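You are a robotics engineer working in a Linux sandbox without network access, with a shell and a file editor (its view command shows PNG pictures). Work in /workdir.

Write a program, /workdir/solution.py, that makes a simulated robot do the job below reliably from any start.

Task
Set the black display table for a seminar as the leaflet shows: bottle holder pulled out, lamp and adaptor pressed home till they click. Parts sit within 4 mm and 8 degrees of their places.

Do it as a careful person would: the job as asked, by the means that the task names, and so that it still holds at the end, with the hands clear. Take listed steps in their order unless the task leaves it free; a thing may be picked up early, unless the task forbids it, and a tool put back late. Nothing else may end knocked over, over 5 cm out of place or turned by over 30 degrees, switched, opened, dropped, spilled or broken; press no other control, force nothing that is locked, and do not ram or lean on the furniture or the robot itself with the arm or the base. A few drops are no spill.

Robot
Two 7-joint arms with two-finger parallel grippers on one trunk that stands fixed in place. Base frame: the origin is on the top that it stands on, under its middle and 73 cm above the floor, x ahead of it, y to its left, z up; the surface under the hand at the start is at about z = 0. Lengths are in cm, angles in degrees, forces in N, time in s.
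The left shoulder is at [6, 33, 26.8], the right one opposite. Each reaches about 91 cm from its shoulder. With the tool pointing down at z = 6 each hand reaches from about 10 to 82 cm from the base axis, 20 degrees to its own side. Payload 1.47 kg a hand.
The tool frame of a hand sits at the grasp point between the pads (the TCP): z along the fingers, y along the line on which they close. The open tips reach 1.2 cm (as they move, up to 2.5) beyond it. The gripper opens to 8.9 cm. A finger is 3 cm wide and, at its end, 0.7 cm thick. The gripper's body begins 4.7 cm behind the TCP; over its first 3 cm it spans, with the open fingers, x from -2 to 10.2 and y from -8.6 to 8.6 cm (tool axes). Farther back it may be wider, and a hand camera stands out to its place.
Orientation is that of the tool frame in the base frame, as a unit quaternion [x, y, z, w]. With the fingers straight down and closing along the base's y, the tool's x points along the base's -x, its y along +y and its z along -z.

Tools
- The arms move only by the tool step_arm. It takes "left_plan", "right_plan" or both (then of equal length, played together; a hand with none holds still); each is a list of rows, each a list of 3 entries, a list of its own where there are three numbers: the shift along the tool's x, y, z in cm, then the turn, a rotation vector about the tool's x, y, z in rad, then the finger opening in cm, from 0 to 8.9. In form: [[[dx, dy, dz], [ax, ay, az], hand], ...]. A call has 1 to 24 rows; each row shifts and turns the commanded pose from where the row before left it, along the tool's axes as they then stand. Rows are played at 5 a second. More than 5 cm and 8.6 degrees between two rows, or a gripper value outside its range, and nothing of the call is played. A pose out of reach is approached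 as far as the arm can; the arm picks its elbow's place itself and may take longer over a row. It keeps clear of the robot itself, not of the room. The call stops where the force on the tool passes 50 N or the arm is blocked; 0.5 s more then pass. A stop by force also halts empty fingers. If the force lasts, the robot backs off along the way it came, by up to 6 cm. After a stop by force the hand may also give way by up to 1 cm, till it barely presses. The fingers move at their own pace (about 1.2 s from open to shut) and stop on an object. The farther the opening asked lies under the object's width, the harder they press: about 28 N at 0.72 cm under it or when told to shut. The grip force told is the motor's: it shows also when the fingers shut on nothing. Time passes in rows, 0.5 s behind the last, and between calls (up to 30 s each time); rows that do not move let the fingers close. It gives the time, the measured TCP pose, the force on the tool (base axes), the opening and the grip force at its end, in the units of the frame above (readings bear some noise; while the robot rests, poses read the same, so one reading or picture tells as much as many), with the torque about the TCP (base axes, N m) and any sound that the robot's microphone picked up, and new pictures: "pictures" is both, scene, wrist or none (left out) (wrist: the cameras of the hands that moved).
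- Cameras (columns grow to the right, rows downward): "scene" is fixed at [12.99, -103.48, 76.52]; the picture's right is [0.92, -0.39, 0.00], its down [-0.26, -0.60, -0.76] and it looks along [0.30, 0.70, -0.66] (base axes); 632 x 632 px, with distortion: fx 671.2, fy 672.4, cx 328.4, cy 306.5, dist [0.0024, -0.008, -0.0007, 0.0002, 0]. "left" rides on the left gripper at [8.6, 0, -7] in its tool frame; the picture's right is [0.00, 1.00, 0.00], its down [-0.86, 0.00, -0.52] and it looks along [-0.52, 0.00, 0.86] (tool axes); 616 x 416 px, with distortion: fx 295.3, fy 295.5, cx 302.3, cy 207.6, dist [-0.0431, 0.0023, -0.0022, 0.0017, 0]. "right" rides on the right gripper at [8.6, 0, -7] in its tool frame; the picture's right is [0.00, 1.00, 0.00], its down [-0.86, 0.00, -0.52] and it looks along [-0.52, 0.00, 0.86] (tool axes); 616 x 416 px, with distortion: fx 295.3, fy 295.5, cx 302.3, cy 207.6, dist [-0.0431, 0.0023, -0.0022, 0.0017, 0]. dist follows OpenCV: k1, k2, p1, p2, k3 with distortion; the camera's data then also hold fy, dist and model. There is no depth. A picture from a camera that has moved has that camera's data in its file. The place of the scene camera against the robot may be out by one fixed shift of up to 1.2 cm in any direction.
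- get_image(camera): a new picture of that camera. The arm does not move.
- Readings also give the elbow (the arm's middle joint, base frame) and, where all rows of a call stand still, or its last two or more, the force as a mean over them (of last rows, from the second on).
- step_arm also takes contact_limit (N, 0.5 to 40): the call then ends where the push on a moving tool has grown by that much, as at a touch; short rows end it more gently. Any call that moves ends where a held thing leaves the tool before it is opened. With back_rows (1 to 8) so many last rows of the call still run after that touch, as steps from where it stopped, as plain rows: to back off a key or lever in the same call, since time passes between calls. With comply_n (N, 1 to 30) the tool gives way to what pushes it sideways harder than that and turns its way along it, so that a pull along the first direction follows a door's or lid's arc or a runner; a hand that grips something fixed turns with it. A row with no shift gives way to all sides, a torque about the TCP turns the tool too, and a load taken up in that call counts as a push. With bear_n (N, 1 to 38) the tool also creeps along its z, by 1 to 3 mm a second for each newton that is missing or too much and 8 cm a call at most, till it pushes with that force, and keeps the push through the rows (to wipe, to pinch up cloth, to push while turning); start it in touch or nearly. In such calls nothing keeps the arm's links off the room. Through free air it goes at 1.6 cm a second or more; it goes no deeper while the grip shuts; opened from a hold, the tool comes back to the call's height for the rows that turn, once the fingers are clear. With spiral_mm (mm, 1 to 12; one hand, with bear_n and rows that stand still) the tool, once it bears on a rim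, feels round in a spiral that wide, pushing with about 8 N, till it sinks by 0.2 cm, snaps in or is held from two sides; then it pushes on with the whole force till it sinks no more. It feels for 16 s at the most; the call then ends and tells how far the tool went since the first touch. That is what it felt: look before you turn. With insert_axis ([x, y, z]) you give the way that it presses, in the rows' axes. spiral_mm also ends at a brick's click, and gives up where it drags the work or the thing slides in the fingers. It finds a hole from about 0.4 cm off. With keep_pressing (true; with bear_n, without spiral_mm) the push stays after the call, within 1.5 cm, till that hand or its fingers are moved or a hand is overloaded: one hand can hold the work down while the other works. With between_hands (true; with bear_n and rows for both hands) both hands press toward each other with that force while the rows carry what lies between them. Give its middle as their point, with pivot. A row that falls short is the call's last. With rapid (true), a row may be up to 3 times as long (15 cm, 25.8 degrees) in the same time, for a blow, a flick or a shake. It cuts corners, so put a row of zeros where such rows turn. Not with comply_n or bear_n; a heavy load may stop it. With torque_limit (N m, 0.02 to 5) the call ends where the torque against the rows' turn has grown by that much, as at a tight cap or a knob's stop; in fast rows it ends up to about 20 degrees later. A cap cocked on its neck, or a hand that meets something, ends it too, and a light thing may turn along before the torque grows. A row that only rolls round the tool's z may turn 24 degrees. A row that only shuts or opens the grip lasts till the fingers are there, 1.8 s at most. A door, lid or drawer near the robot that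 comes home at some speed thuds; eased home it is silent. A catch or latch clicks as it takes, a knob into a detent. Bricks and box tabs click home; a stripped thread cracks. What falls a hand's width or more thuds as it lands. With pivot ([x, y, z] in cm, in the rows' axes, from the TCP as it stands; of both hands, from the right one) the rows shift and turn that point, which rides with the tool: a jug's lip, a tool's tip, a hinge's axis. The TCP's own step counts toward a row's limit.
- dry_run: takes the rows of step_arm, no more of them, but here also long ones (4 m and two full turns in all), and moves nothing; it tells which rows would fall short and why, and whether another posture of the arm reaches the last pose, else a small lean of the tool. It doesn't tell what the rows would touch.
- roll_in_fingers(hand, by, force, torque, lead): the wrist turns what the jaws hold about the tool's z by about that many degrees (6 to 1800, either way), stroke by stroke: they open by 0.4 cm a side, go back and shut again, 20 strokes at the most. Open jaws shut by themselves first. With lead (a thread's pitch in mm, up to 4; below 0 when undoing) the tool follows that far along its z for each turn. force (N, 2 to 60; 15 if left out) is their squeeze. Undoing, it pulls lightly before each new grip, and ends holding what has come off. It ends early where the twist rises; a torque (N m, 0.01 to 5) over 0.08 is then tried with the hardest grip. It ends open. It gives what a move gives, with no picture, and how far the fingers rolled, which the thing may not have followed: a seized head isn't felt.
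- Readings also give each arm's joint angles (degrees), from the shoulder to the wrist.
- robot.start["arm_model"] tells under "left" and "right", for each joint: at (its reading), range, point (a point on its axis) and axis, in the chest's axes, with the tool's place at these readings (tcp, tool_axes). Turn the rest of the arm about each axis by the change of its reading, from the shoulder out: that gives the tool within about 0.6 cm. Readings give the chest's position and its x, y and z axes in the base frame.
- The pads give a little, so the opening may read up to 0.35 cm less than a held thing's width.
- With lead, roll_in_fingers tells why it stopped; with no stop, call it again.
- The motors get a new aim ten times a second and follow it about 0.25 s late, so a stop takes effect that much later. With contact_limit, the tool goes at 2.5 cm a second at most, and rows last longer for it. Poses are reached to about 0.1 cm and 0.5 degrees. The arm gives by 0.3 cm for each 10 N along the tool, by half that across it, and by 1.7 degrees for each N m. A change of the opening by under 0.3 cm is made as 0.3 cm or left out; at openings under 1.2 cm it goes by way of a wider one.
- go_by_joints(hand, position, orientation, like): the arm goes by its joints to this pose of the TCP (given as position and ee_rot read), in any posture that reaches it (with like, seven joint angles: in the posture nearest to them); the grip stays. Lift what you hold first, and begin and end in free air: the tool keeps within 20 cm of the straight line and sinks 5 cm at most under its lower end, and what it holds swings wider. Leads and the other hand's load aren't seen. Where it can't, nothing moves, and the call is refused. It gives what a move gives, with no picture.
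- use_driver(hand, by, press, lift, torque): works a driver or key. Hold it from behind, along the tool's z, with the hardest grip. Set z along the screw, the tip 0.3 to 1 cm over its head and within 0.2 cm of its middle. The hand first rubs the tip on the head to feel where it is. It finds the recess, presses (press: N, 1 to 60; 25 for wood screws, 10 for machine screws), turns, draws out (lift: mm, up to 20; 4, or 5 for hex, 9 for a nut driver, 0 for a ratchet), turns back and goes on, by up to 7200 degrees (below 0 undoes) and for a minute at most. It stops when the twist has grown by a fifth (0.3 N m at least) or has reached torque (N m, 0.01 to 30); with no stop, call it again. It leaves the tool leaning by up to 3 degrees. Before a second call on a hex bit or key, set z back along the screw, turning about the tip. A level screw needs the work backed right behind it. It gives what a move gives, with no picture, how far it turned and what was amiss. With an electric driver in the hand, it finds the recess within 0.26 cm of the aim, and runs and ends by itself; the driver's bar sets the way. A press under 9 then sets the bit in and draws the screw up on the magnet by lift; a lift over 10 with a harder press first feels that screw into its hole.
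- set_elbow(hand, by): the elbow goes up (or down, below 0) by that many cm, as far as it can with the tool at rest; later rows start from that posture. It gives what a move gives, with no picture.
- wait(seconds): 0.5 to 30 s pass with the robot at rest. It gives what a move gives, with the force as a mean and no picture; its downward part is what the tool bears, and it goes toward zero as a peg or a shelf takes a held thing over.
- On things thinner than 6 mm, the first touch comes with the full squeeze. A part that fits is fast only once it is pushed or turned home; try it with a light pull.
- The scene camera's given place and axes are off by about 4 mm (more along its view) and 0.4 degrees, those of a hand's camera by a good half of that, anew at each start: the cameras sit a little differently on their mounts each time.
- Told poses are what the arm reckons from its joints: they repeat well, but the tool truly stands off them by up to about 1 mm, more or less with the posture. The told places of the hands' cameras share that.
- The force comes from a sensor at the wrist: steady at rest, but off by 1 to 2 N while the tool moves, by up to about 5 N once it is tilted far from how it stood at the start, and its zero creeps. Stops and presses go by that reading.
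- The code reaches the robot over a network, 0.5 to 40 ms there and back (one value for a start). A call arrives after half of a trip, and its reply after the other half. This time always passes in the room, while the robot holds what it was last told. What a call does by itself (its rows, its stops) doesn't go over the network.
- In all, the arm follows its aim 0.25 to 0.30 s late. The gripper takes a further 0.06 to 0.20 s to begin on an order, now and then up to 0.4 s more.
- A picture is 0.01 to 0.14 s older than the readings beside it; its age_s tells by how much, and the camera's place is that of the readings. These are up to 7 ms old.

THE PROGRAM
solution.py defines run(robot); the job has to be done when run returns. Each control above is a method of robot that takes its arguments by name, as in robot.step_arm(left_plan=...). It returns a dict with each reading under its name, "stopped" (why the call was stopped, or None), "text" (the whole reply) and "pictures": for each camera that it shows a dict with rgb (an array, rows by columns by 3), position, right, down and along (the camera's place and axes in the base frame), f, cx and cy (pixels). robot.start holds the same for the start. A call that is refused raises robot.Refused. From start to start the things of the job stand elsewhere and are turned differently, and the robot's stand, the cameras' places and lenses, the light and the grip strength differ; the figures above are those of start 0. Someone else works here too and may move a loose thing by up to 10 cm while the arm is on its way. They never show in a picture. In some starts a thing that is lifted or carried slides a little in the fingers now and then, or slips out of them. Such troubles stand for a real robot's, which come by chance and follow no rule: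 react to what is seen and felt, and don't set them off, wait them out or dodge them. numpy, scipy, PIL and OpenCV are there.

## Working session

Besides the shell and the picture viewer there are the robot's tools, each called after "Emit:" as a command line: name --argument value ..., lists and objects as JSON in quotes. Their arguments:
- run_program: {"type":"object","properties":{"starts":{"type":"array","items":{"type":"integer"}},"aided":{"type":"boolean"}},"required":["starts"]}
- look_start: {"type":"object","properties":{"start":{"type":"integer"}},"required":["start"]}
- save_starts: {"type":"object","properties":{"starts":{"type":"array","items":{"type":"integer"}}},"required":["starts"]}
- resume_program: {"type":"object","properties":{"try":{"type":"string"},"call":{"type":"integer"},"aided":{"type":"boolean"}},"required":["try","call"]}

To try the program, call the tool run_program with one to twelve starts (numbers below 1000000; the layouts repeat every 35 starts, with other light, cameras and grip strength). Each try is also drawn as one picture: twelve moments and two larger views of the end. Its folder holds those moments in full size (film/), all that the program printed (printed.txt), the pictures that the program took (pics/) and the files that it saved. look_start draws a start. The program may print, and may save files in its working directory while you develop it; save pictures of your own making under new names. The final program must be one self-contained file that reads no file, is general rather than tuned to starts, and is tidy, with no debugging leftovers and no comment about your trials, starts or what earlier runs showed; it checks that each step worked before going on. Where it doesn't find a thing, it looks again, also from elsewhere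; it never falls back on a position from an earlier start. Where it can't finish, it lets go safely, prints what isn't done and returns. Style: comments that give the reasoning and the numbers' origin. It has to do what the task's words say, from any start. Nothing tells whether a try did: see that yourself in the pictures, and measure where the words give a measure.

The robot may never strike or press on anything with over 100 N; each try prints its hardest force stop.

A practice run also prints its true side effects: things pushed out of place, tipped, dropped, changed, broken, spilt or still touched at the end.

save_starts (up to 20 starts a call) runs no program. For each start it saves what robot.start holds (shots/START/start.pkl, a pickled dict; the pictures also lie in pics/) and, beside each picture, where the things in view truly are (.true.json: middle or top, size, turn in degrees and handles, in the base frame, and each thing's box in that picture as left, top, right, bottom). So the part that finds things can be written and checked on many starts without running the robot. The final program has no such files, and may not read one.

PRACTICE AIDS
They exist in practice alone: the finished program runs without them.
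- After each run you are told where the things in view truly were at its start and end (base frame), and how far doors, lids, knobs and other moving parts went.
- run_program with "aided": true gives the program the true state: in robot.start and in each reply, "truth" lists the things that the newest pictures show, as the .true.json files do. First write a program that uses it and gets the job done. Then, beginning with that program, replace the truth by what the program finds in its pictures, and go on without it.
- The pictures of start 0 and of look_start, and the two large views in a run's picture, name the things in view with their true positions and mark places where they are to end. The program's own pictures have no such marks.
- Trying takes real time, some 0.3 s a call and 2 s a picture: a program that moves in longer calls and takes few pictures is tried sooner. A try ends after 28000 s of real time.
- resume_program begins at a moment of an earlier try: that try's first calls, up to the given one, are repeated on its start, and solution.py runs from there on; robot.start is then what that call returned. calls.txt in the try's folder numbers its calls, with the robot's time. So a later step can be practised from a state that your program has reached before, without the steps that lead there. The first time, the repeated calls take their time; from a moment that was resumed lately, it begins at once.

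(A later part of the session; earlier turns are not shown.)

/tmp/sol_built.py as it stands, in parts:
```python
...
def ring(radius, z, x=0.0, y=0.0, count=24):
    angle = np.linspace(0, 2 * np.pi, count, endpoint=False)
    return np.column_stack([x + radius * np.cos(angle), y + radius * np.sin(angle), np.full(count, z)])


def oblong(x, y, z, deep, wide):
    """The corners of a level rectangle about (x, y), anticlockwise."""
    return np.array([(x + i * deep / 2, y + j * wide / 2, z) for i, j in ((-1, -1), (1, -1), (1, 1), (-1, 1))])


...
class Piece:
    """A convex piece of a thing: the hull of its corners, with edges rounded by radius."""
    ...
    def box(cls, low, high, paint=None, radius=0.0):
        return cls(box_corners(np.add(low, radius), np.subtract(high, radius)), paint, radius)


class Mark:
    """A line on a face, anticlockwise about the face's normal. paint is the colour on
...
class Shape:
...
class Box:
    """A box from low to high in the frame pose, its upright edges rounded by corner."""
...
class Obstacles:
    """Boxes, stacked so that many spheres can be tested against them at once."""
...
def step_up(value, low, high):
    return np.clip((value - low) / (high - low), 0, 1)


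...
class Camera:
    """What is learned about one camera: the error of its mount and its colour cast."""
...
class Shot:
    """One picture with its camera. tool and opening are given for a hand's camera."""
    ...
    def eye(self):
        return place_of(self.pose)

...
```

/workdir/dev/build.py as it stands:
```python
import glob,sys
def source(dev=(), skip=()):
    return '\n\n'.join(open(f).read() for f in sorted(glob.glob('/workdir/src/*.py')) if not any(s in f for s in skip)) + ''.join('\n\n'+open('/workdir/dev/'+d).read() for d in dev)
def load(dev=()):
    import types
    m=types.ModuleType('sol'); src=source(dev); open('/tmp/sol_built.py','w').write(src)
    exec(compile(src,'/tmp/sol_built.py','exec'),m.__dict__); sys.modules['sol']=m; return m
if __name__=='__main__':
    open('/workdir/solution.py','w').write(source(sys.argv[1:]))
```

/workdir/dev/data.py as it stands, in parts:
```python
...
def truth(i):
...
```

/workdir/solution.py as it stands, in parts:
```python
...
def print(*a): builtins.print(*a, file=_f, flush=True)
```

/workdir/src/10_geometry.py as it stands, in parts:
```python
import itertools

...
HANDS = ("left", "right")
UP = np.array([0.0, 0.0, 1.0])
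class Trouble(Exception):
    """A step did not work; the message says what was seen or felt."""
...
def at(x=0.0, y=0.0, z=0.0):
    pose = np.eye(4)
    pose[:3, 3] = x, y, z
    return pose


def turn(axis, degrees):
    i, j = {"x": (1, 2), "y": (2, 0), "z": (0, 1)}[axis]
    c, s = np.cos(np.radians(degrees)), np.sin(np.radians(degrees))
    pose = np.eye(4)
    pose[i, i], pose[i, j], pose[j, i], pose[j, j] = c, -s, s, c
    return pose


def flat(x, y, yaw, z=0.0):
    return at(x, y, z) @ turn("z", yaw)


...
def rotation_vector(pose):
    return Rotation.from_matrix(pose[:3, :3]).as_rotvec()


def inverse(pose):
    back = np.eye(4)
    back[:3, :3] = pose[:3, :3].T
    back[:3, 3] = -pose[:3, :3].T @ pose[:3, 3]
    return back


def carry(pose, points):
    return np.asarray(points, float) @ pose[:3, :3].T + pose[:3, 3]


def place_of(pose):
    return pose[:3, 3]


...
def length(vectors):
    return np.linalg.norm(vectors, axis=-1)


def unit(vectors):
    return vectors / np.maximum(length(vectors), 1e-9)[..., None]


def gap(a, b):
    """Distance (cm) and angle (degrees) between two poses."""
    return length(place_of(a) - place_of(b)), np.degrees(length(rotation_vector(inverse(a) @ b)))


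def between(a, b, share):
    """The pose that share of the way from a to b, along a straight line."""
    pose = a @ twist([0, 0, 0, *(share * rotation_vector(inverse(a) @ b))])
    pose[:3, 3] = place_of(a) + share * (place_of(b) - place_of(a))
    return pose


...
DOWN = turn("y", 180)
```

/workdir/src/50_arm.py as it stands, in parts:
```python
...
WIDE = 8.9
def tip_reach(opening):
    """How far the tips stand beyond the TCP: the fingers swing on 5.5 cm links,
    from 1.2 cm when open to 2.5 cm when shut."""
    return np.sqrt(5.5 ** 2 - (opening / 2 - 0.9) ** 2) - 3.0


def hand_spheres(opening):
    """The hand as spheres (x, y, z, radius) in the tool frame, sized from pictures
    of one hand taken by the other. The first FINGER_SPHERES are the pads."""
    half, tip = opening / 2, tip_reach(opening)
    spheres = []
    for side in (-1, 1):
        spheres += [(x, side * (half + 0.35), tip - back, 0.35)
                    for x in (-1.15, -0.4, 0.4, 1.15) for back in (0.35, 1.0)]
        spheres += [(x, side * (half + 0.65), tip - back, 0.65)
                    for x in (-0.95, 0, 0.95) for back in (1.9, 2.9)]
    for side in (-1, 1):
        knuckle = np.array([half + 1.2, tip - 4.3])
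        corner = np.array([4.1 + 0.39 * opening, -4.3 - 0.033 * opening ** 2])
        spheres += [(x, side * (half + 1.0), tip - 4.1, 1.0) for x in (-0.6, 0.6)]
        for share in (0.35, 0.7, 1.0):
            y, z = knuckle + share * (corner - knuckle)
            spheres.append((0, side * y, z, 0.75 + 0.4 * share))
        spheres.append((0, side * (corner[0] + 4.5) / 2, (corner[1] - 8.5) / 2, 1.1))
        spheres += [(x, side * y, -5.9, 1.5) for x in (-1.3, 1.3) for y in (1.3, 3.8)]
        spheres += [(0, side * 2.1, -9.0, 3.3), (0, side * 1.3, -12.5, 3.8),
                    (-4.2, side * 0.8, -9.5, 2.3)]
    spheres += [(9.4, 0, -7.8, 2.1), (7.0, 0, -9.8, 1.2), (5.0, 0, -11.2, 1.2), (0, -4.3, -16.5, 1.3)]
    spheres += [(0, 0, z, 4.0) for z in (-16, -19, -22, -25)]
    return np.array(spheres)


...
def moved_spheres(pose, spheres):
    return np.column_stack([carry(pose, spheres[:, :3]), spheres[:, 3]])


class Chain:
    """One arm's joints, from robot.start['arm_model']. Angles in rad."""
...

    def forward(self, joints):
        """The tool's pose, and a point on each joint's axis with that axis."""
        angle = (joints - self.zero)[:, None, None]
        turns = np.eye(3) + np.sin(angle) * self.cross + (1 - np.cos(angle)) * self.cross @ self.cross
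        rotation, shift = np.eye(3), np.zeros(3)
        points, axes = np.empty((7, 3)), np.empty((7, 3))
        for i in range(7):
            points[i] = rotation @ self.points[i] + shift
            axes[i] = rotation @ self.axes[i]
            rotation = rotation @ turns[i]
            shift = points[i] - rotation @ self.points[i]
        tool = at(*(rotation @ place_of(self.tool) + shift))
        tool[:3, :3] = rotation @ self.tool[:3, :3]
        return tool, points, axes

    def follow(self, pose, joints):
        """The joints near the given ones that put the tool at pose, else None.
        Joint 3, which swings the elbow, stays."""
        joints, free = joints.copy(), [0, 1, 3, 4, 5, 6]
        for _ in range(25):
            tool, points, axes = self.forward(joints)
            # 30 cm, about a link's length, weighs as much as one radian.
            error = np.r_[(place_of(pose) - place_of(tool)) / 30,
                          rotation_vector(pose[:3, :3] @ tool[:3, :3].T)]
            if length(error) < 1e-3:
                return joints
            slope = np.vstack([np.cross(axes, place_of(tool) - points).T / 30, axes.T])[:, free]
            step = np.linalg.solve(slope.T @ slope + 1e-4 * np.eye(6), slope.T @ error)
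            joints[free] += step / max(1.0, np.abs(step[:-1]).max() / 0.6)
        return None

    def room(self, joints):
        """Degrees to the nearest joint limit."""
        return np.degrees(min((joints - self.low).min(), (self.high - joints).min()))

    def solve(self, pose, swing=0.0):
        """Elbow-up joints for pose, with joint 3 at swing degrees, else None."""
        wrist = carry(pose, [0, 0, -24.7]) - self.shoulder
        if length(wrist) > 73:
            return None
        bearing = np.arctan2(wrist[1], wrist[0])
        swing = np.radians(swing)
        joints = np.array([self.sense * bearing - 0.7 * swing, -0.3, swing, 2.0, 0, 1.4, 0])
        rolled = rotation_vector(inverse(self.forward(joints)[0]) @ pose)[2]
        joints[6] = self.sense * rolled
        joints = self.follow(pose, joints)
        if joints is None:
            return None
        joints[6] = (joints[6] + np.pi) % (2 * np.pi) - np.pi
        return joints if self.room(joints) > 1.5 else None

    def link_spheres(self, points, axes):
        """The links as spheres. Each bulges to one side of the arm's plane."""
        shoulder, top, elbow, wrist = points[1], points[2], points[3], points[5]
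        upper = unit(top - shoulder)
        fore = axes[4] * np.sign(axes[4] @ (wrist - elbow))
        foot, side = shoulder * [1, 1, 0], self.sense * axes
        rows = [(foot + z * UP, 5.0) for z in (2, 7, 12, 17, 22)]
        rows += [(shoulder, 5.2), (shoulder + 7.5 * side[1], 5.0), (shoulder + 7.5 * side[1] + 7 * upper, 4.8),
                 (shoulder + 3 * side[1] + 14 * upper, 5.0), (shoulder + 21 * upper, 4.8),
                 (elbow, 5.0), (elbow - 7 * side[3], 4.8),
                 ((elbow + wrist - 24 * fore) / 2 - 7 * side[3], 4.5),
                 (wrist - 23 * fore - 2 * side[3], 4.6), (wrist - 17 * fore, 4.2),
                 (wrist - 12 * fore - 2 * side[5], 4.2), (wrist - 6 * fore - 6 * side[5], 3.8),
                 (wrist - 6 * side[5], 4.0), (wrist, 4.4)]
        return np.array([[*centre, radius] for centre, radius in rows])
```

View /workdir/v/a.png

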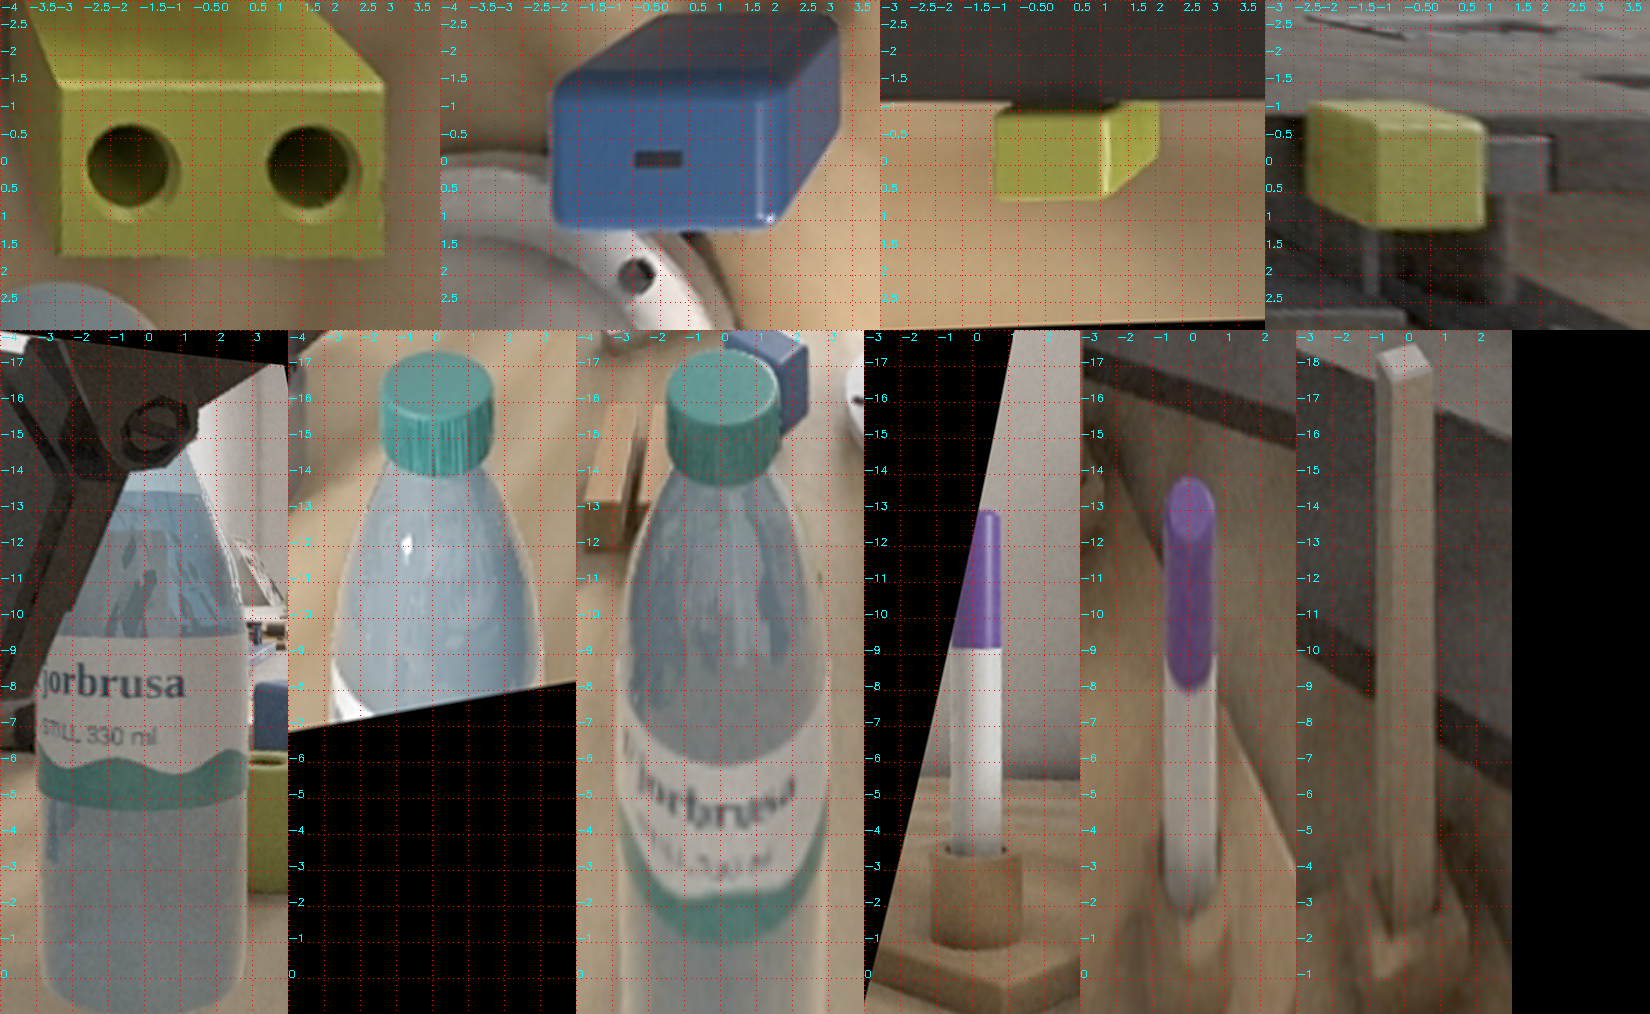

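```bash
cd /workdir; python3 - <<'E'
s=open('src/50_arm.py').read()
a=s.index('    def forward(self, joints):'); b=s.index('    def follow(')
s=s[:a]+'''    def forward(self, joints):
        """The tool's pose, and a point on each joint's axis with that axis.
        joints may also be a stack of postures."""
        angle = (joints - self.zero)[..., None, None]
        steps = np.zeros(joints.shape + (4, 4))
        steps[..., :3, :3] = np.eye(3) + np.sin(angle) * self.cross + (1 - np.cos(angle)) * (self.cross @ self.cross)
        steps[..., :3, 3] = self.points - (steps[..., :3, :3] @ self.points[..., None])[..., 0]
        steps[..., 3, 3] = 1
        for i in range(1, 7):
            steps[..., i, :, :] = steps[..., i - 1, :, :] @ steps[..., i, :, :]
        turns = steps[..., :3, :3]
        return (steps[..., 6, :, :] @ self.tool, (turns @ self.points[..., None])[..., 0] + steps[..., :3, 3],
                (turns @ self.axes[..., None])[..., 0])

'''+s[b:]
a=s.index('    def link_spheres')
s=s[:a]+'''    def link_spheres(self, points, axes):
        """The links as spheres, from the foot out. Each link bulges to one side."""
        shoulder, top, elbow, wrist = (points[..., i, :] for i in (1, 2, 3, 5))
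        first, second, third = (self.sense * axes[..., i, :] for i in (1, 3, 5))
        upper, fore = unit(top - shoulder), self.sense * axes[..., 4, :]
        rows = [(shoulder - drop * UP, 5.0) for drop in (25, 20, 15, 10, 5)]
        rows += [(shoulder, 5.2), (shoulder + 7.5 * first, 5.0), (shoulder + 7.5 * first + 7 * upper, 4.8),
                 (shoulder + 3 * first + 14 * upper, 5.0), (shoulder + 21 * upper, 4.8),
                 (elbow, 5.0), (elbow - 7 * second, 4.8), ((elbow + wrist - 24 * fore) / 2 - 7 * second, 4.5),
                 (wrist - 23 * fore - 2 * second, 4.6), (wrist - 17 * fore, 4.2),
                 (wrist - 12 * fore - 2 * third, 4.2), (wrist - 6 * fore - 6 * third, 3.8),
                 (wrist - 6 * third, 4.0), (wrist, 4.4)]
        centres = np.stack([centre for centre, _ in rows], axis=-2)
        radii = np.broadcast_to([[radius] for _, radius in rows], centres.shape[:-1] + (1,))
        return np.concatenate([centres, radii], axis=-1)


# Which of link_spheres belong to the column and upper arm, and which to the forearm.
NEAR_LINKS, FAR_LINKS = slice(0, 10), slice(14, None)

# The camera mast between the arms, with its foot.
MAST = np.array([(0, 0, 3, 4.7), (0, 0, 8, 4.0), (4, 0, 11.5, 3.2), (0, 0, 11.5, 3.2), (-6.5, 0, 11.5, 3.4)]
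                + [(-15 * share, 0, 12 + 54 * share, 2.0) for share in np.linspace(0, 1, 20)] + [(-11, 0, 79, 6)])


def sphere_gaps(ones, others):
    """For each posture, the least gap between two sets of spheres."""
    apart = length(ones[..., :, None, :3] - others[..., None, :, :3])
    return (apart - ones[..., :, None, 3] - others[..., None, :, 3]).min(axis=(-1, -2))
'''
s=s.replace('''    return np.column_stack([carry(pose, spheres[:, :3]), spheres[:, 3]])''','''    """The spheres carried to a pose, or to each of a stack of poses."""
    centres = spheres[:, :3] @ np.swapaxes(pose[..., :3, :3], -1, -2) + pose[..., None, :3, 3]
    return np.concatenate([centres, np.broadcast_to(spheres[:, 3:], centres.shape[:-1] + (1,))], axis=-1)''')
s=s.replace('''def hand_spheres(opening):''','''@functools.lru_cache(maxsize=64)
def hand_spheres(opening):''')
s=s.replace('''if length(wrist) > 73:''','''if length(wrist) > 72.5:''')
open('src/50_arm.py','w').write(s)
s=open('src/10_geometry.py').read()
s=s.replace('import itertools','import functools\nimport heapq\nimport itertools')
s=s.replace('''    return Rotation.from_matrix(pose[:3, :3]).as_rotvec()''','''    return cv2.Rodrigues(np.ascontiguousarray(pose[:3, :3]))[0].ravel()''')
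open('src/10_geometry.py','w').write(s)
E
cat > src/55_motion.py <<'E'
# ---------------------------------------------------------------------------
# Moving an arm
# ---------------------------------------------------------------------------

# The hand's camera: its place in the tool frame, and the way that it looks.
LENS, GAZE = np.array([8.56, 0.0, -7.0]), np.array([-0.518, 0.0, 0.856])
SWINGS = (0, 30, -30, 60, -60)   # elbow postures that are tried, as joint 3's angle
ROOM = 1.5        # cm kept from everything in joint moves, which end up to 2 degrees off in posture
SKY = 21.0        # nothing loose is taller than the 18.2 cm post; long moves stay above this
# How far each joint can move the hand, cm for a rad: sets how finely a move is checked.
LEVERS = np.array([65, 65, 45, 50, 25, 30, 13.0])


def viewpoint(like, point, distance):
    """The tool pose, turned as like, whose camera has the point in its middle."""
    pose = like.copy()
    pose[:3, 3] = point - like[:3, :3] @ (LENS + distance * GAZE)
    return pose


class Arm:
    def __init__(self, rig, hand):
        self.rig, self.hand = rig, hand
        self.chain = Chain(rig.reading, hand)
        self.camera = Camera()
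        self.asked = min(WIDE, self.opening)
        self.load = np.zeros((0, 4))

    def read(self, name):
        return self.rig.reading[f"{self.hand}_{name}"]

    @property
    def pose(self):
        pose = at(*self.read("position"))
        pose[:3, :3] = Rotation.from_quat(self.read("ee_rot")).as_matrix()
        return pose

    @property
    def joints(self):
        return np.radians(self.read("joint angles"))

    @property
    def opening(self):
        return self.read("opening")

    @property
    def force(self):
        return np.array(self.read("wrist_force"))

    @property
    def other(self):
        return self.rig.arms[HANDS[self.hand == "left"]]

    def outline(self, opening=None):
        """The hand and what it holds, as spheres in the tool frame."""
        return np.vstack([hand_spheres(round(self.opening if opening is None else opening, 1)), self.load])

    def spheres(self):
        tool, points, axes = self.chain.forward(self.joints)
        return np.vstack([self.chain.link_spheres(points, axes), moved_spheres(tool, self.outline())])

    def clearances(self, postures, obstacles, outline, other=True):
        """For each posture: the least distance to the room or to the robot itself,
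        and the height of the hand's or its load's lowest point."""
        tools, points, axes = self.chain.forward(np.atleast_2d(postures))
        links, hand = self.chain.link_spheres(points, axes), moved_spheres(tools, outline)
        moving = np.concatenate([links[:, 5:], hand], axis=1)
        clear = obstacles.clearances(moving.reshape(-1, 4)).reshape(len(moving), -1).min(axis=1)
        partner = self.other.spheres()
        # The other arm's small spheres add little, and if it will move away only its column counts.
        partner = partner[partner[:, 3] > 0.7] if other else partner[:6]
        # The robot checks its own body again, exactly; its bare gaps count for ROOM more.
        own = np.minimum.reduce([sphere_gaps(moving, np.vstack([MAST, partner])),
                                 sphere_gaps(hand, links[:, NEAR_LINKS]),
                                 sphere_gaps(links[:, FAR_LINKS], links[:, :6]) + 1.0])
        return np.minimum(clear, own + 0.5), (hand[..., 2] - hand[..., 3]).min(axis=1)

    def posture(self, pose, obstacles, outline=None, other=True):
        """Joints that put the tool at pose with room all round, else None."""
        outline = self.outline() if outline is None else outline
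        if obstacles.clearances(moved_spheres(pose, outline)).min() < ROOM:
            return None
        for swing in SWINGS:
            joints = self.chain.solve(pose, swing)
            if joints is not None and self.clearances(joints, obstacles, outline, other)[0][0] >= ROOM:
                return joints
        return None

    def route(self, goal, obstacles):
        """Postures that lead to goal by straight joint moves, else None. The way is
        searched through raised and drawn-in copies of both ends; low flight costs extra."""
        outline, chain = self.outline(), self.chain
        nodes = [self.joints, goal]
        ends, lowest = self.clearances(np.array(nodes), obstacles, outline)
        for joints, low in zip(nodes[:2], lowest):
            tool = chain.forward(joints)[0]
            outward = (place_of(tool) - chain.shoulder) * [1, 1, 0]
            rise = max(SKY + 1 - low, 0)
            for lift, radius in ((rise, None), (rise + 9, None), (rise, 32), (rise + 9, 40), (rise / 2, 28)):
                shift = lift * UP + (0 if radius is None else radius * unit(outward) - outward)
                node = chain.follow(at(*shift) @ tool, joints) if length(shift) > 1 else None
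                if node is not None and chain.room(node) > 1:
                    nodes.append(node)
        for one, two in itertools.combinations(list(nodes[2:]), 2):
            if abs(one[6] - two[6]) > 0.5 and gap(chain.forward(one)[0], chain.forward(two)[0])[0] > 15:
                nodes += [np.r_[one[:6], two[6]], np.r_[two[:6], one[6]]][:max(0, 24 - len(nodes))]

        def price(i, j):
            span = np.abs(nodes[j] - nodes[i]) @ LEVERS
            way = np.linspace(nodes[i], nodes[j], int(span / 3) + 3)
            clear, low = self.clearances(way, obstacles, outline)
            # An end that lies in a tight place may be left or reached, but no closer.
            need = min([ROOM] + [ends[k] - 0.15 for k in (i, j) if k < 2])
            if clear.min() < need:
                return None
            sideways = length(np.diff(chain.forward(way)[0][:, :2, 3], axis=0))
            return 25 + span + 12 * sideways @ step_up(low[1:], SKY, SKY - 3) + 10 * max(0, 3 - clear[1:-1].min())

        # Lazy shortest path: a leg is checked only once its bare length makes it the best.
        queue, done = [(0.0, 0.0, True, [0])], set()
        while queue:
            _, spent, checked, path = heapq.heappop(queue)
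            if path[-1] in done:
                continue
            rest = np.abs(goal - nodes[path[-1]]) @ LEVERS
            if not checked:
                cost = price(*path[-2:])
                if cost is not None:
                    heapq.heappush(queue, (spent + cost + rest, spent + cost, True, path))
                continue
            if path[-1] == 1:
                return [nodes[i] for i in path[1:]]
            done.add(path[-1])
            for j in set(range(len(nodes))) - done:
                guess = 25 + (np.abs(nodes[j] - nodes[path[-1]]) + np.abs(goal - nodes[j])) @ LEVERS
                heapq.heappush(queue, (spent + guess, spent, False, path + [j]))
        return None

    def travel(self, goal, obstacles):
        """Go to the posture goal through free air."""
        way = self.route(goal, obstacles)
        if way is None:
            raise Trouble(f"no free way for the {self.hand} arm")
        for node in way:
            # Hops of 45 degrees at most keep the robot's own joint move on the checked line.
            start = self.joints
            hops = int(np.abs(node - start)[:6].max() / np.radians(45)) + 1
            for joints in np.linspace(start, node, hops + 1)[1:]:
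                tool = self.chain.forward(joints)[0]
                reply = self.rig.call("go_by_joints", hand=self.hand, position=place_of(tool).tolist(),
                                      orientation=Rotation.from_matrix(tool[:3, :3]).as_quat().tolist(),
                                      like=np.degrees(joints).tolist())
                if reply["stopped"] or gap(self.pose, tool)[0] > 1.5:
                    raise Trouble(f"the {self.hand} arm did not arrive: {reply['stopped']}")

    def play(self, rows, **options):
        """Play rows, as many calls as they take. Gives why they stopped, or None."""
        for first in range(0, len(rows), 24):
            reply = self.rig.call("step_arm", **{f"{self.hand}_plan": rows[first:first + 24]}, **options)
            if reply["stopped"]:
                return reply["stopped"]
        return None

    def slide(self, *poses, pace=2.0, **options):
        """Move the tool along straight lines through the poses, pace cm a row."""
        rows, here = [], self.pose
        for pose in poses:
            distance, angle = gap(here, pose)
            count = int(max(distance / pace, angle / min(3 * pace + 1, 8))) + 1
            stations = [between(here, pose, k / count) for k in range(count + 1)]
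            for one, two in zip(stations, stations[1:]):
                step = inverse(one) @ two
                rows.append([place_of(step).tolist(), rotation_vector(step).tolist(), self.asked])
            here = pose
        return self.play(rows, **options)

    def stand(self, count=1, **options):
        return self.play([[[0, 0, 0], [0, 0, 0], self.asked]] * count, **options)

    def grip(self, opening):
        self.asked = float(np.clip(opening, 0, WIDE))
        self.stand()

    def look(self):
        # The arm trails its aim by 0.3 s and a picture is up to 0.14 s old: let it settle.
        self.rig.call("wait", seconds=0.5)
        picture = self.rig.call("get_image", camera=self.hand)["pictures"][self.hand]
        return Shot(picture, self.camera, self.pose, self.opening)


class Rig:
    """The robot, with its newest readings and the sounds that it has heard."""

    def __init__(self, robot):
        self.robot, self.reading = robot, dict(robot.start)
        self.clicks = 0
        self.arms = {hand: Arm(self, hand) for hand in HANDS}

    def call(self, control, **arguments):
        try:
            reply = getattr(self.robot, control)(**arguments)
        except self.robot.Refused as refusal:
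            raise Trouble(f"{control} was refused: {refusal}") from refusal
        self.reading.update(reply)
        return reply
E
cat > src/40_parts.py <<'E'
# ---------------------------------------------------------------------------
# The things of the job. Sizes were measured with the hand cameras and by touch.
# ---------------------------------------------------------------------------

# The table's frame: origin on the worktop under the middle of its front edge,
# x away from the robot, y to the left.
TOP = 6.7                      # height of the table's top
POCKET = (9.92, 6.85)          # for the pen block; its rim stands 0.2 proud
SOCKET = (10.42, -10.11)       # for the adaptor; its plate stands 0.3 proud
LAMP_FOOT = (9.92, -22.29)     # for the post; its rim stands 0.2 proud
SLOT_X, LONG_SLOT_Y, SHORT_SLOT_Y = 2.74, -1.49, -18.43
SLOT_WIDTH, SLOT_DEPTH = 1.46, 1.3
HOLDER_Y, HOLDER_TRAVEL = 18.3, 8.6
KNOB = at(-0.95, HOLDER_Y, 6.1)

TABLE = Shape(marks=[
    Mark(oblong(*POCKET, TOP + 0.2, 4.15, 6.95), "light"),
    Mark(oblong(*SOCKET, TOP + 0.15, 8.39, 8.39), "light"),
    Mark(oblong(*LAMP_FOOT, TOP + 0.2, 2.11, 2.11), "light"),
    Mark(oblong(SLOT_X, LONG_SLOT_Y, TOP, SLOT_WIDTH, 23.41), "dark"),
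    Mark(oblong(SLOT_X, SHORT_SLOT_Y, TOP, SLOT_WIDTH, 8.43), "dark")], spacing=0.4)
TABLE_BOXES = [Box((0, -27.3, 4.9), (40.2, 27.3, TOP), corner=3), Box((2, -19, 0), (38, 23, 4.9))]
WORKTOP = Box((-60, -200, -20), (200, 200, 0))
# Other jobs stand to both sides, with leaflets of their own at the back, before the wall.
SURROUNDINGS = [Box((-15, 46, 0), (45, 110, 7)), Box((13, 53, 0), (45, 110, 35)),
                Box((-15, -110, 0), (45, -47, 7)), Box((10, -110, 0), (45, -49, 35)),
                Box((42, -200, 0), (60, 200, 200))]

# The leaflet's frame lies under the middle of its lower edge; it leans back by 27 degrees.
LEAFLET_BOXES = [Box((0, -21, 0), (1, 21, 29.7), pose=at(0, 0, TOP) @ turn("y", 27)),
                 Box((7, -21, TOP), (19.3, 21, TOP + 14))]


def centred(size, corner=0.0):
    return Box(-np.array(size) / 2, np.array(size) / 2, corner)


class Grip:
    """A way to hold a part: the tool's pose in the part's frame, and the width held."""

    def __init__(self, tool, width, cost):
        self.tool, self.width, self.cost = tool, width, cost


def grips_from_above(point, yaws, width, bite, cost=0.0, pitches=(0, 15, -15, 30, -30)):
    """Grips whose tips reach bite under the point. The tool may pitch between the
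    pads; it then stays higher, so that the tips' corners go no deeper."""
    return [Grip(at(*point) @ at(0, 0, 1.5 * abs(np.sin(np.radians(pitch))) - bite) @ turn("z", yaw)
                 @ DOWN @ turn("y", pitch) @ at(0, 0, -tip_reach(width)), width, cost + abs(pitch) / 15)
            for yaw in yaws for pitch in pitches]


class Part:
    """A loose thing. Its frame lies in its middle, z up as it stands."""

    def __init__(self, name, shape, boxes, grips=(), alike=(0,)):
        self.name, self.shape, self.boxes, self.grips = name, shape, boxes, list(grips)
        self.alike = [turn("z", yaw) for yaw in alike]   # turns that leave it the same
        self.spheres = np.vstack([box.spheres() for box in boxes])
        self.pose = None

    def placed(self):
        return [] if self.pose is None else [box.placed(self.pose) for box in self.boxes]


BLOCK_HOLES = (-1.65, 1.65)
HUB = 5.6     # the lamp head's socket lies this far along its x
ALL_ROUND = range(0, 360, 30)


def make_parts():
    def marker(name):
        return Part(name, Shape([Piece(np.vstack([ring(0.6, 2.2), ring(0.52, 5.8)]), "purple", 0.1),
                                 Piece(np.vstack([ring(0.6, -5.8), ring(0.6, 2.0)]), "white", 0.1)]),
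                    [centred((1.4, 1.4, 11.8), 0.7)],
                    grips_from_above((0, 0, 5.9), ALL_ROUND, 1.4, 3.2), ALL_ROUND)

    parts = [
        Part("pen block",
             Shape([Piece.box((-3, -1.6, -2.2), (3, 1.6, 2.2), "green", 0.1)]),
             [centred((6, 3.2, 4.4))],
             grips_from_above((0, 0, 2.2), (0, 180), 3.2, 1.8)
             + grips_from_above((0, 0, 2.2), (90, 270), 6.0, 1.8, cost=0.7), (0, 180)),
        marker("first marker"), marker("second marker"),
        Part("adaptor",
             Shape([Piece.box((-2.2, -1.5, -1.05), (2.2, 1.5, 2.95), "blue", 0.45)]),
             [centred((4.4, 3, 5.9))],
             grips_from_above((0, 0, 2.95), (0, 180), 3.0, 3.0)
             + grips_from_above((0, 0, 2.95), (90, 270), 4.4, 3.0, cost=0.7), (0, 180)),
        Part("lamp post",
             Shape([Piece.box((-0.6, -0.6, -8.5), (0.6, 0.6, 8.5), None, 0.05)]),
             [centred((1.2, 1.2, 17))],
             grips_from_above((0, 0, 8.5), (0, 90, 180, 270), 1.2, 3.5), (0, 90, 180, 270)),
        Part("lamp head",
             Shape([Piece.box((-6.9, -1.3, 0.1), (6.9, 1.3, 1), "white", 0.15),
                    Piece.box((4.3, -1.3, -1), (6.9, 1.3, 0.1), "white", 0.05)]),
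             [centred((13.8, 2.6, 2))],
             grips_from_above((5.3, 0, 1), (0, 180), 2.6, 1.6)),
        Part("bottle",
             Shape([Piece(np.vstack([ring(1.5, 6.55), ring(1.5, 8.25)]), "teal", 0.05)]),
             [Box((-2.9, -2.9, -8.3), (2.9, 2.9, 3.7), 2.9), Box((-2.3, -2.3, 1.7), (2.3, 2.3, 6.3), 2.3),
              Box((-1.55, -1.55, 5.2), (1.55, 1.55, 8.3), 1.55)],
             grips_from_above((0, 0, 8.3), ALL_ROUND, 3.1, 1.8), ALL_ROUND),
        # The devices' screens face along their -y.
        Part("tablet", Shape([Piece.box((-10.65, -0.4, -6.9), (10.65, 0.4, 6.9), None, 0.3)]),
             [centred((21.3, 1, 13.8))], grips_from_above((0, 0, 6.9), (0, 180), 0.8, 3.5)),
        Part("phone", Shape([Piece.box((-3.4, -0.4, -7), (3.4, 0.4, 7), None, 0.3)]),
             [centred((6.8, 0.8, 14))], grips_from_above((0, 0, 7), (0, 180), 0.8, 3.5))]
    return {part.name: part for part in parts}
E
cat > dev/rec.py <<'E'
# ---- development only: recorder
import pickle as _pickle, builtins as _b, time as _time
_log = open('log.txt', 'w')
def say(*a):
    _b.print(*[np.round(x, 2).tolist() if isinstance(x, np.ndarray) else (round(x, 2) if isinstance(x, float) else x) for x in a], file=_log, flush=True)
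class Recorder:
    def __init__(s, robot):
        s.r = robot; s.Refused = robot.Refused; s.start = robot.start; s.f = open('calls.pkl', 'wb'); s.n = 0; s.truth = {}
        s.keep('start', {}, robot.start)
    def keep(s, name, a, r):
        d = dict(r)
        d['pictures'] = {c: {**p, 'rgb': cv2.imencode('.png', p['rgb'], [cv2.IMWRITE_PNG_COMPRESSION, 1])[1]} for c, p in (r.get('pictures') or {}).items()}
        _pickle.dump((name, a, d), s.f); s.f.flush()
        for t in r.get('truth') or []: s.truth[t['name']] = t
    def __getattr__(s, name):
        def f(**a):
            try: r = getattr(s.r, name)(**a)
            except s.Refused as e:
                _pickle.dump((name, a, str(e)), s.f); say('   REFUSED', name, str(e)); raise
            s.n += 1; s.keep(name, a, r)
            extra = [l for l in r['text'].split('\n') if not l.startswith(('clock', 'left_', 'right_', 'chest', 'left joints', 'right joints', 'pictures'))]
            if extra: say('   #', s.n, name, r.get('clock'), ' | '.join(extra)[:420])
            return r
        return f
E
cat > dev/e5.py <<'E'
def tpose(t):
    return flat(t['centre'][0], t['centre'][1], t['yaw'], t['centre'][2])
def run(robot):
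    R = Recorder(robot); rig = Rig(R); L, Rt = rig.arms['left'], rig.arms['right']
    P = make_parts(); tr = R.truth
    names = {'pen block':'pen block','adaptor':'mains adaptor','lamp post':'lamp post','lamp head':'lamp head','bottle':'small bottle','tablet':'display tablet','phone':'phone'}
    for k, v in names.items(): P[k].pose = tpose(tr[v])
    P['first marker'].pose = flat(44.0, 13.3, 0, 7.1); P['second marker'].pose = flat(47.5, 18.1, 0, 7.1)
    table = flat(29.7, -21.9, 0); leaf = flat(48.35, -25.9, 0)
    def obs(*without):
        return Obstacles([WORKTOP] + [b.placed(table) for b in TABLE_BOXES + SURROUNDINGS] + [b.placed(leaf) for b in LEAFLET_BOXES] + [b for p in P.values() if p.name not in without for b in p.placed()])
    def go(arm, pose, *without):
        q = arm.posture(pose, obs(*without))
        if q is None: raise Trouble('no posture %s' % place_of(pose))
        t = _time.process_time(); arm.travel(q, obs(*without)); say('go', arm.hand, place_of(pose), np.degrees(arm.joints), _time.process_time()-t)
    def park(arm): go(arm, flat(24, 56*(1 if arm is L else -1), 180, 40) @ DOWN)
    def tell(arm, what, name=None):
        s = arm.look(); t = R.truth.get(name, {})
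        say(what, 'call', R.n, place_of(arm.pose), 'F', arm.force, 'op', arm.opening, arm.read('grasp_force'), t.get('centre'), t.get('yaw'), t.get('tilt'))
    def pick(arm, key, tname, grip, lift):
        p = P[key]; G = p.pose @ grip.tool
        arm.grip(WIDE)
        go(arm, viewpoint(G, carry(G, [0,0,0]), 19)); tell(arm, 'view', tname)
        arm.grip(grip.width + 1.6); arm.slide(at(0,0,5) @ G); arm.slide(G, pace=0.5, contact_limit=5)
        arm.grip(0); tell(arm, 'held', tname)
        arm.slide(at(0,0,lift) @ G, pace=1); tell(arm, 'lifted', tname)
        arm.load = moved_spheres(inverse(grip.tool), p.spheres); p.pose = None
    def show(arm, tname, y):
        # the other hand looks at the held thing from the side
        go(arm, flat(33, y, -90 if arm is Rt else 90, 36) @ DOWN)
        o = arm.other
        V = viewpoint(turn('z', -90 if o is L else 90) @ DOWN @ turn('y', -55), np.array([33, y, 30.]), 27)
        go(o, V); tell(o, 'side', tname)
        go(arm, flat(33, y, 180, 36) @ DOWN); tell(o, 'side', tname); park(o)
    def put(arm, key, tname, grip, goal, above, force, deep=1.5):
        G = goal @ grip.tool
        go(arm, at(0,0,above+2) @ G); arm.slide(at(0,0,above) @ G); tell(arm, 'hover', tname)
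        arm.slide(at(0,0,-deep) @ G, pace=0.25, contact_limit=3); tell(arm, 'touch', tname)
        for f in force:
            arm.stand(8, bear_n=f); say('bear', f, place_of(arm.pose), arm.force)
        tell(arm, 'pressed', tname)
        P[key].pose = arm.pose @ inverse(grip.tool); say('reckoned', place_of(P[key].pose))
        arm.grip(grip.width + 1.4); arm.load = np.zeros((0,4)); arm.slide(at(0,0,7) @ arm.pose); arm.grip(WIDE); tell(arm, 'left', tname)
    park(L)
    def G(key, yaw, cost=0):
        return min(P[key].grips, key=lambda g: abs(g.cost-cost)*100 + gap(P[key].pose @ g.tool, turn('z', yaw) @ DOWN)[1])
    g = G('pen block', -80, .7); pick(Rt, 'pen block', 'pen block', g, 6)
    goal = table @ flat(*POCKET, -90, 7.3)
    put(Rt, 'pen block', 'pen block', g, goal, 3.5, [5])
    block = P['pen block'].pose
    park(Rt)
    for key, hy in (('first marker', -1.65), ('second marker', 1.65)):
        g = G(key, 60); pick(L, key, 'board marker', g, 5)
        if hy < 0: show(L, 'board marker', 5)
        goal = flat(39.62, -15.05+hy, 30+180, block[2,3]+2.2+5.9-3)
        put(L, key, 'board marker', g, goal, 4.5, [4], 2)
    park(L)
    g = G('adaptor', 137); pick(Rt, 'adaptor', 'mains adaptor', g, 6); show(Rt, 'mains adaptor', -15)
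    put(Rt, 'adaptor', 'mains adaptor', g, table @ flat(*SOCKET, 90, 8.05), 3.5, [6, 12, 18, 24, 30])
    g = G('lamp post', -37); pick(Rt, 'lamp post', 'lamp post', g, 5); show(Rt, 'lamp post', -15)
    put(Rt, 'lamp post', 'lamp post', g, table @ flat(*LAMP_FOOT, 180, 6.9+8.5-2), 3.5, [6, 12, 18, 24, 30], 2)
    post = P['lamp post'].pose
    g = G('lamp head', 210); pick(Rt, 'lamp head', 'lamp head', g, 6); show(Rt, 'lamp head', -15)
    put(Rt, 'lamp head', 'lamp head', g, table @ flat(*LAMP_FOOT, -90, post[2,3]+8.5) @ at(-HUB,0,0), 3, [6, 12, 18, 24, 30])
    park(Rt)
    K = table @ KNOB @ at(-0.7, 0, -0.7) @ DOWN @ at(0,0,-2.5)
    L.grip(3.6); go(L, at(0,0,8) @ K); tell(L, 'knob'); L.slide(K, pace=0.5, contact_limit=5); L.grip(0); tell(L, 'knob held')
    for k in range(10):
        st = L.slide(at(-1,0,0) @ L.pose, pace=0.3, contact_limit=15); say('pull', place_of(L.pose), L.force)
        if st: break
    L.grip(3.6); L.slide(at(0,0,10) @ L.pose); L.grip(WIDE); tell(L, 'out'); say(R.truth['display table bottle holder'])
    for yaw, pitch in ((0, 25), (270, 0), (320, -20)):
        go(L, viewpoint(turn('z', yaw) @ DOWN @ turn('y', pitch), np.array([25.5, -3.6, 5]), 24)); tell(L, 'holder')
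E
python3 dev/build.py rec.py e5.py
```

```text
(no output)
```

Emit:
run_program --starts '[1]' --aided true

```text
start 1: the program crashed; ended at 170 s after 120 calls; force stops 0; side effects: none; picture: runs/008_start1/film.png
truly, at the start (base frame, cm): small bottle middle [19.5, -12.0, 8.3], turned 79.0 degrees; display tablet middle [40.5, -55.2, 8.1], turned -7.0 degrees; phone middle [39.9, -59.9, 8.2], turned -7.0 degrees; board marker middle [47.5, 18.1, 7.1], turned -127.0 degrees; board marker middle [44.0, 13.3, 7.1], turned -127.0 degrees; pen block middle [19.0, -20.3, 2.2], turned -170.0 degrees; lamp post middle [51.2, 7.6, 9.7], turned -127.0 degrees; lamp head middle [22.0, -42.4, 1.0], turned -150.0 degrees; mains adaptor middle [17.1, -31.3, 3.0], turned -43.0 degrees; leaflet middle [58.0, -25.9, 20.0], turned -90.0 degrees; display table bottle holder middle [35.5, -3.6, 5.0], slid to 0.0 (shut 0.0, open 8.6); marker board middle [49.4, 12.7, 1.8], turned -127.0 degrees; device block middle [40.2, -57.6, 1.5], turned -97.0 degrees; adaptor rest middle [23.9, -27.6, 1.3], turned -90.0 degrees
truly, at the end (base frame, cm): small bottle middle [19.5, -12.0, 8.3], turned 79.0 degrees; display tablet middle [40.5, -55.2, 8.1], turned -7.0 degrees; phone middle [39.9, -59.9, 8.2], turned -7.0 degrees; board marker middle [39.7, -13.5, 10.6], turned 84.0 degrees; board marker middle [39.8, -16.6, 10.6], turned 83.0 degrees; pen block middle [19.0, -20.3, 2.2], turned -170.0 degrees; lamp post middle [51.2, 7.6, 9.7], turned -127.0 degrees; lamp head middle [22.0, -42.4, 1.0], turned -150.0 degrees; mains adaptor middle [17.1, -31.3, 3.0], turned -43.0 degrees; adaptor rest middle [23.9, -27.6, 1.3], turned -90.0 degrees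; device block middle [40.2, -57.6, 1.5], turned -97.0 degrees; grey castor wheel middle [18.3, -71.8, 0.9], turned -90.0 degrees; castor strip middle [23.9, 60.4, 0.7], turned -90.0 degrees; model tablet middle [27.6, 41.4, 3.0], turned -90.0 degrees; model sign middle [22.8, 41.4, 2.7], turned -90.0 degrees; model bottle middle [31.8, 41.4, 3.5], turned -90.0 degrees
truly, parts that move: display table bottle holder slides from 0 (shut) to 86 (open) mm: 0 at the start, 0 to 0 on the way, 0 at the end
Traceback (most recent call last):
  File "solution.py", line 881, in call
    reply = getattr(self.robot, control)(**arguments)
  File "solution.py", line 904, in f
    try: r = getattr(s.r, name)(**a)
             ~~~~~~~~~~~~~~~~~~^^^^^
Refused: it found no way there; nothing moved

The above exception was the direct cause of the following exception:

Traceback (most recent call last):
  File "solution.py", line 971, in run
    g = G('adaptor', 137); pick(Rt, 'adaptor', 'mains adaptor', g, 6); show(Rt, 'mains adaptor', -15)
                           ~~~~^^^^^^^^^^^^^^^^^^^^^^^^^^^^^^^^^^^^^^
  File "solution.py", line 936, in pick
    go(arm, viewpoint(G, carry(G, [0,0,0]), 19)); tell(arm, 'view', tname)
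    ~~^^^^^^^^^^^^^^^^^^^^^^^^^^^^^^^^^^^^^^^^^^
  File "solution.py", line 928, in go
    t = _time.process_time(); arm.travel(q, obs(*without)); say('go', arm.hand, place_of(pose), np.degrees(arm.joints), _time.process_time()-t)
                              ~~~~~~~~~~^^^^^^^^^^^^^^^^^^
  File "solution.py", line 830, in travel
    reply = self.rig.call("go_by_joints", hand=self.hand, position=place_of(tool).tolist(),
  File "solution.py", line 883, in call
    raise Trouble(f"{control} was refused: {refusal}") from refusal
<run_path>.Trouble: go_by_joints was refused: it found no way there; nothing moved
```

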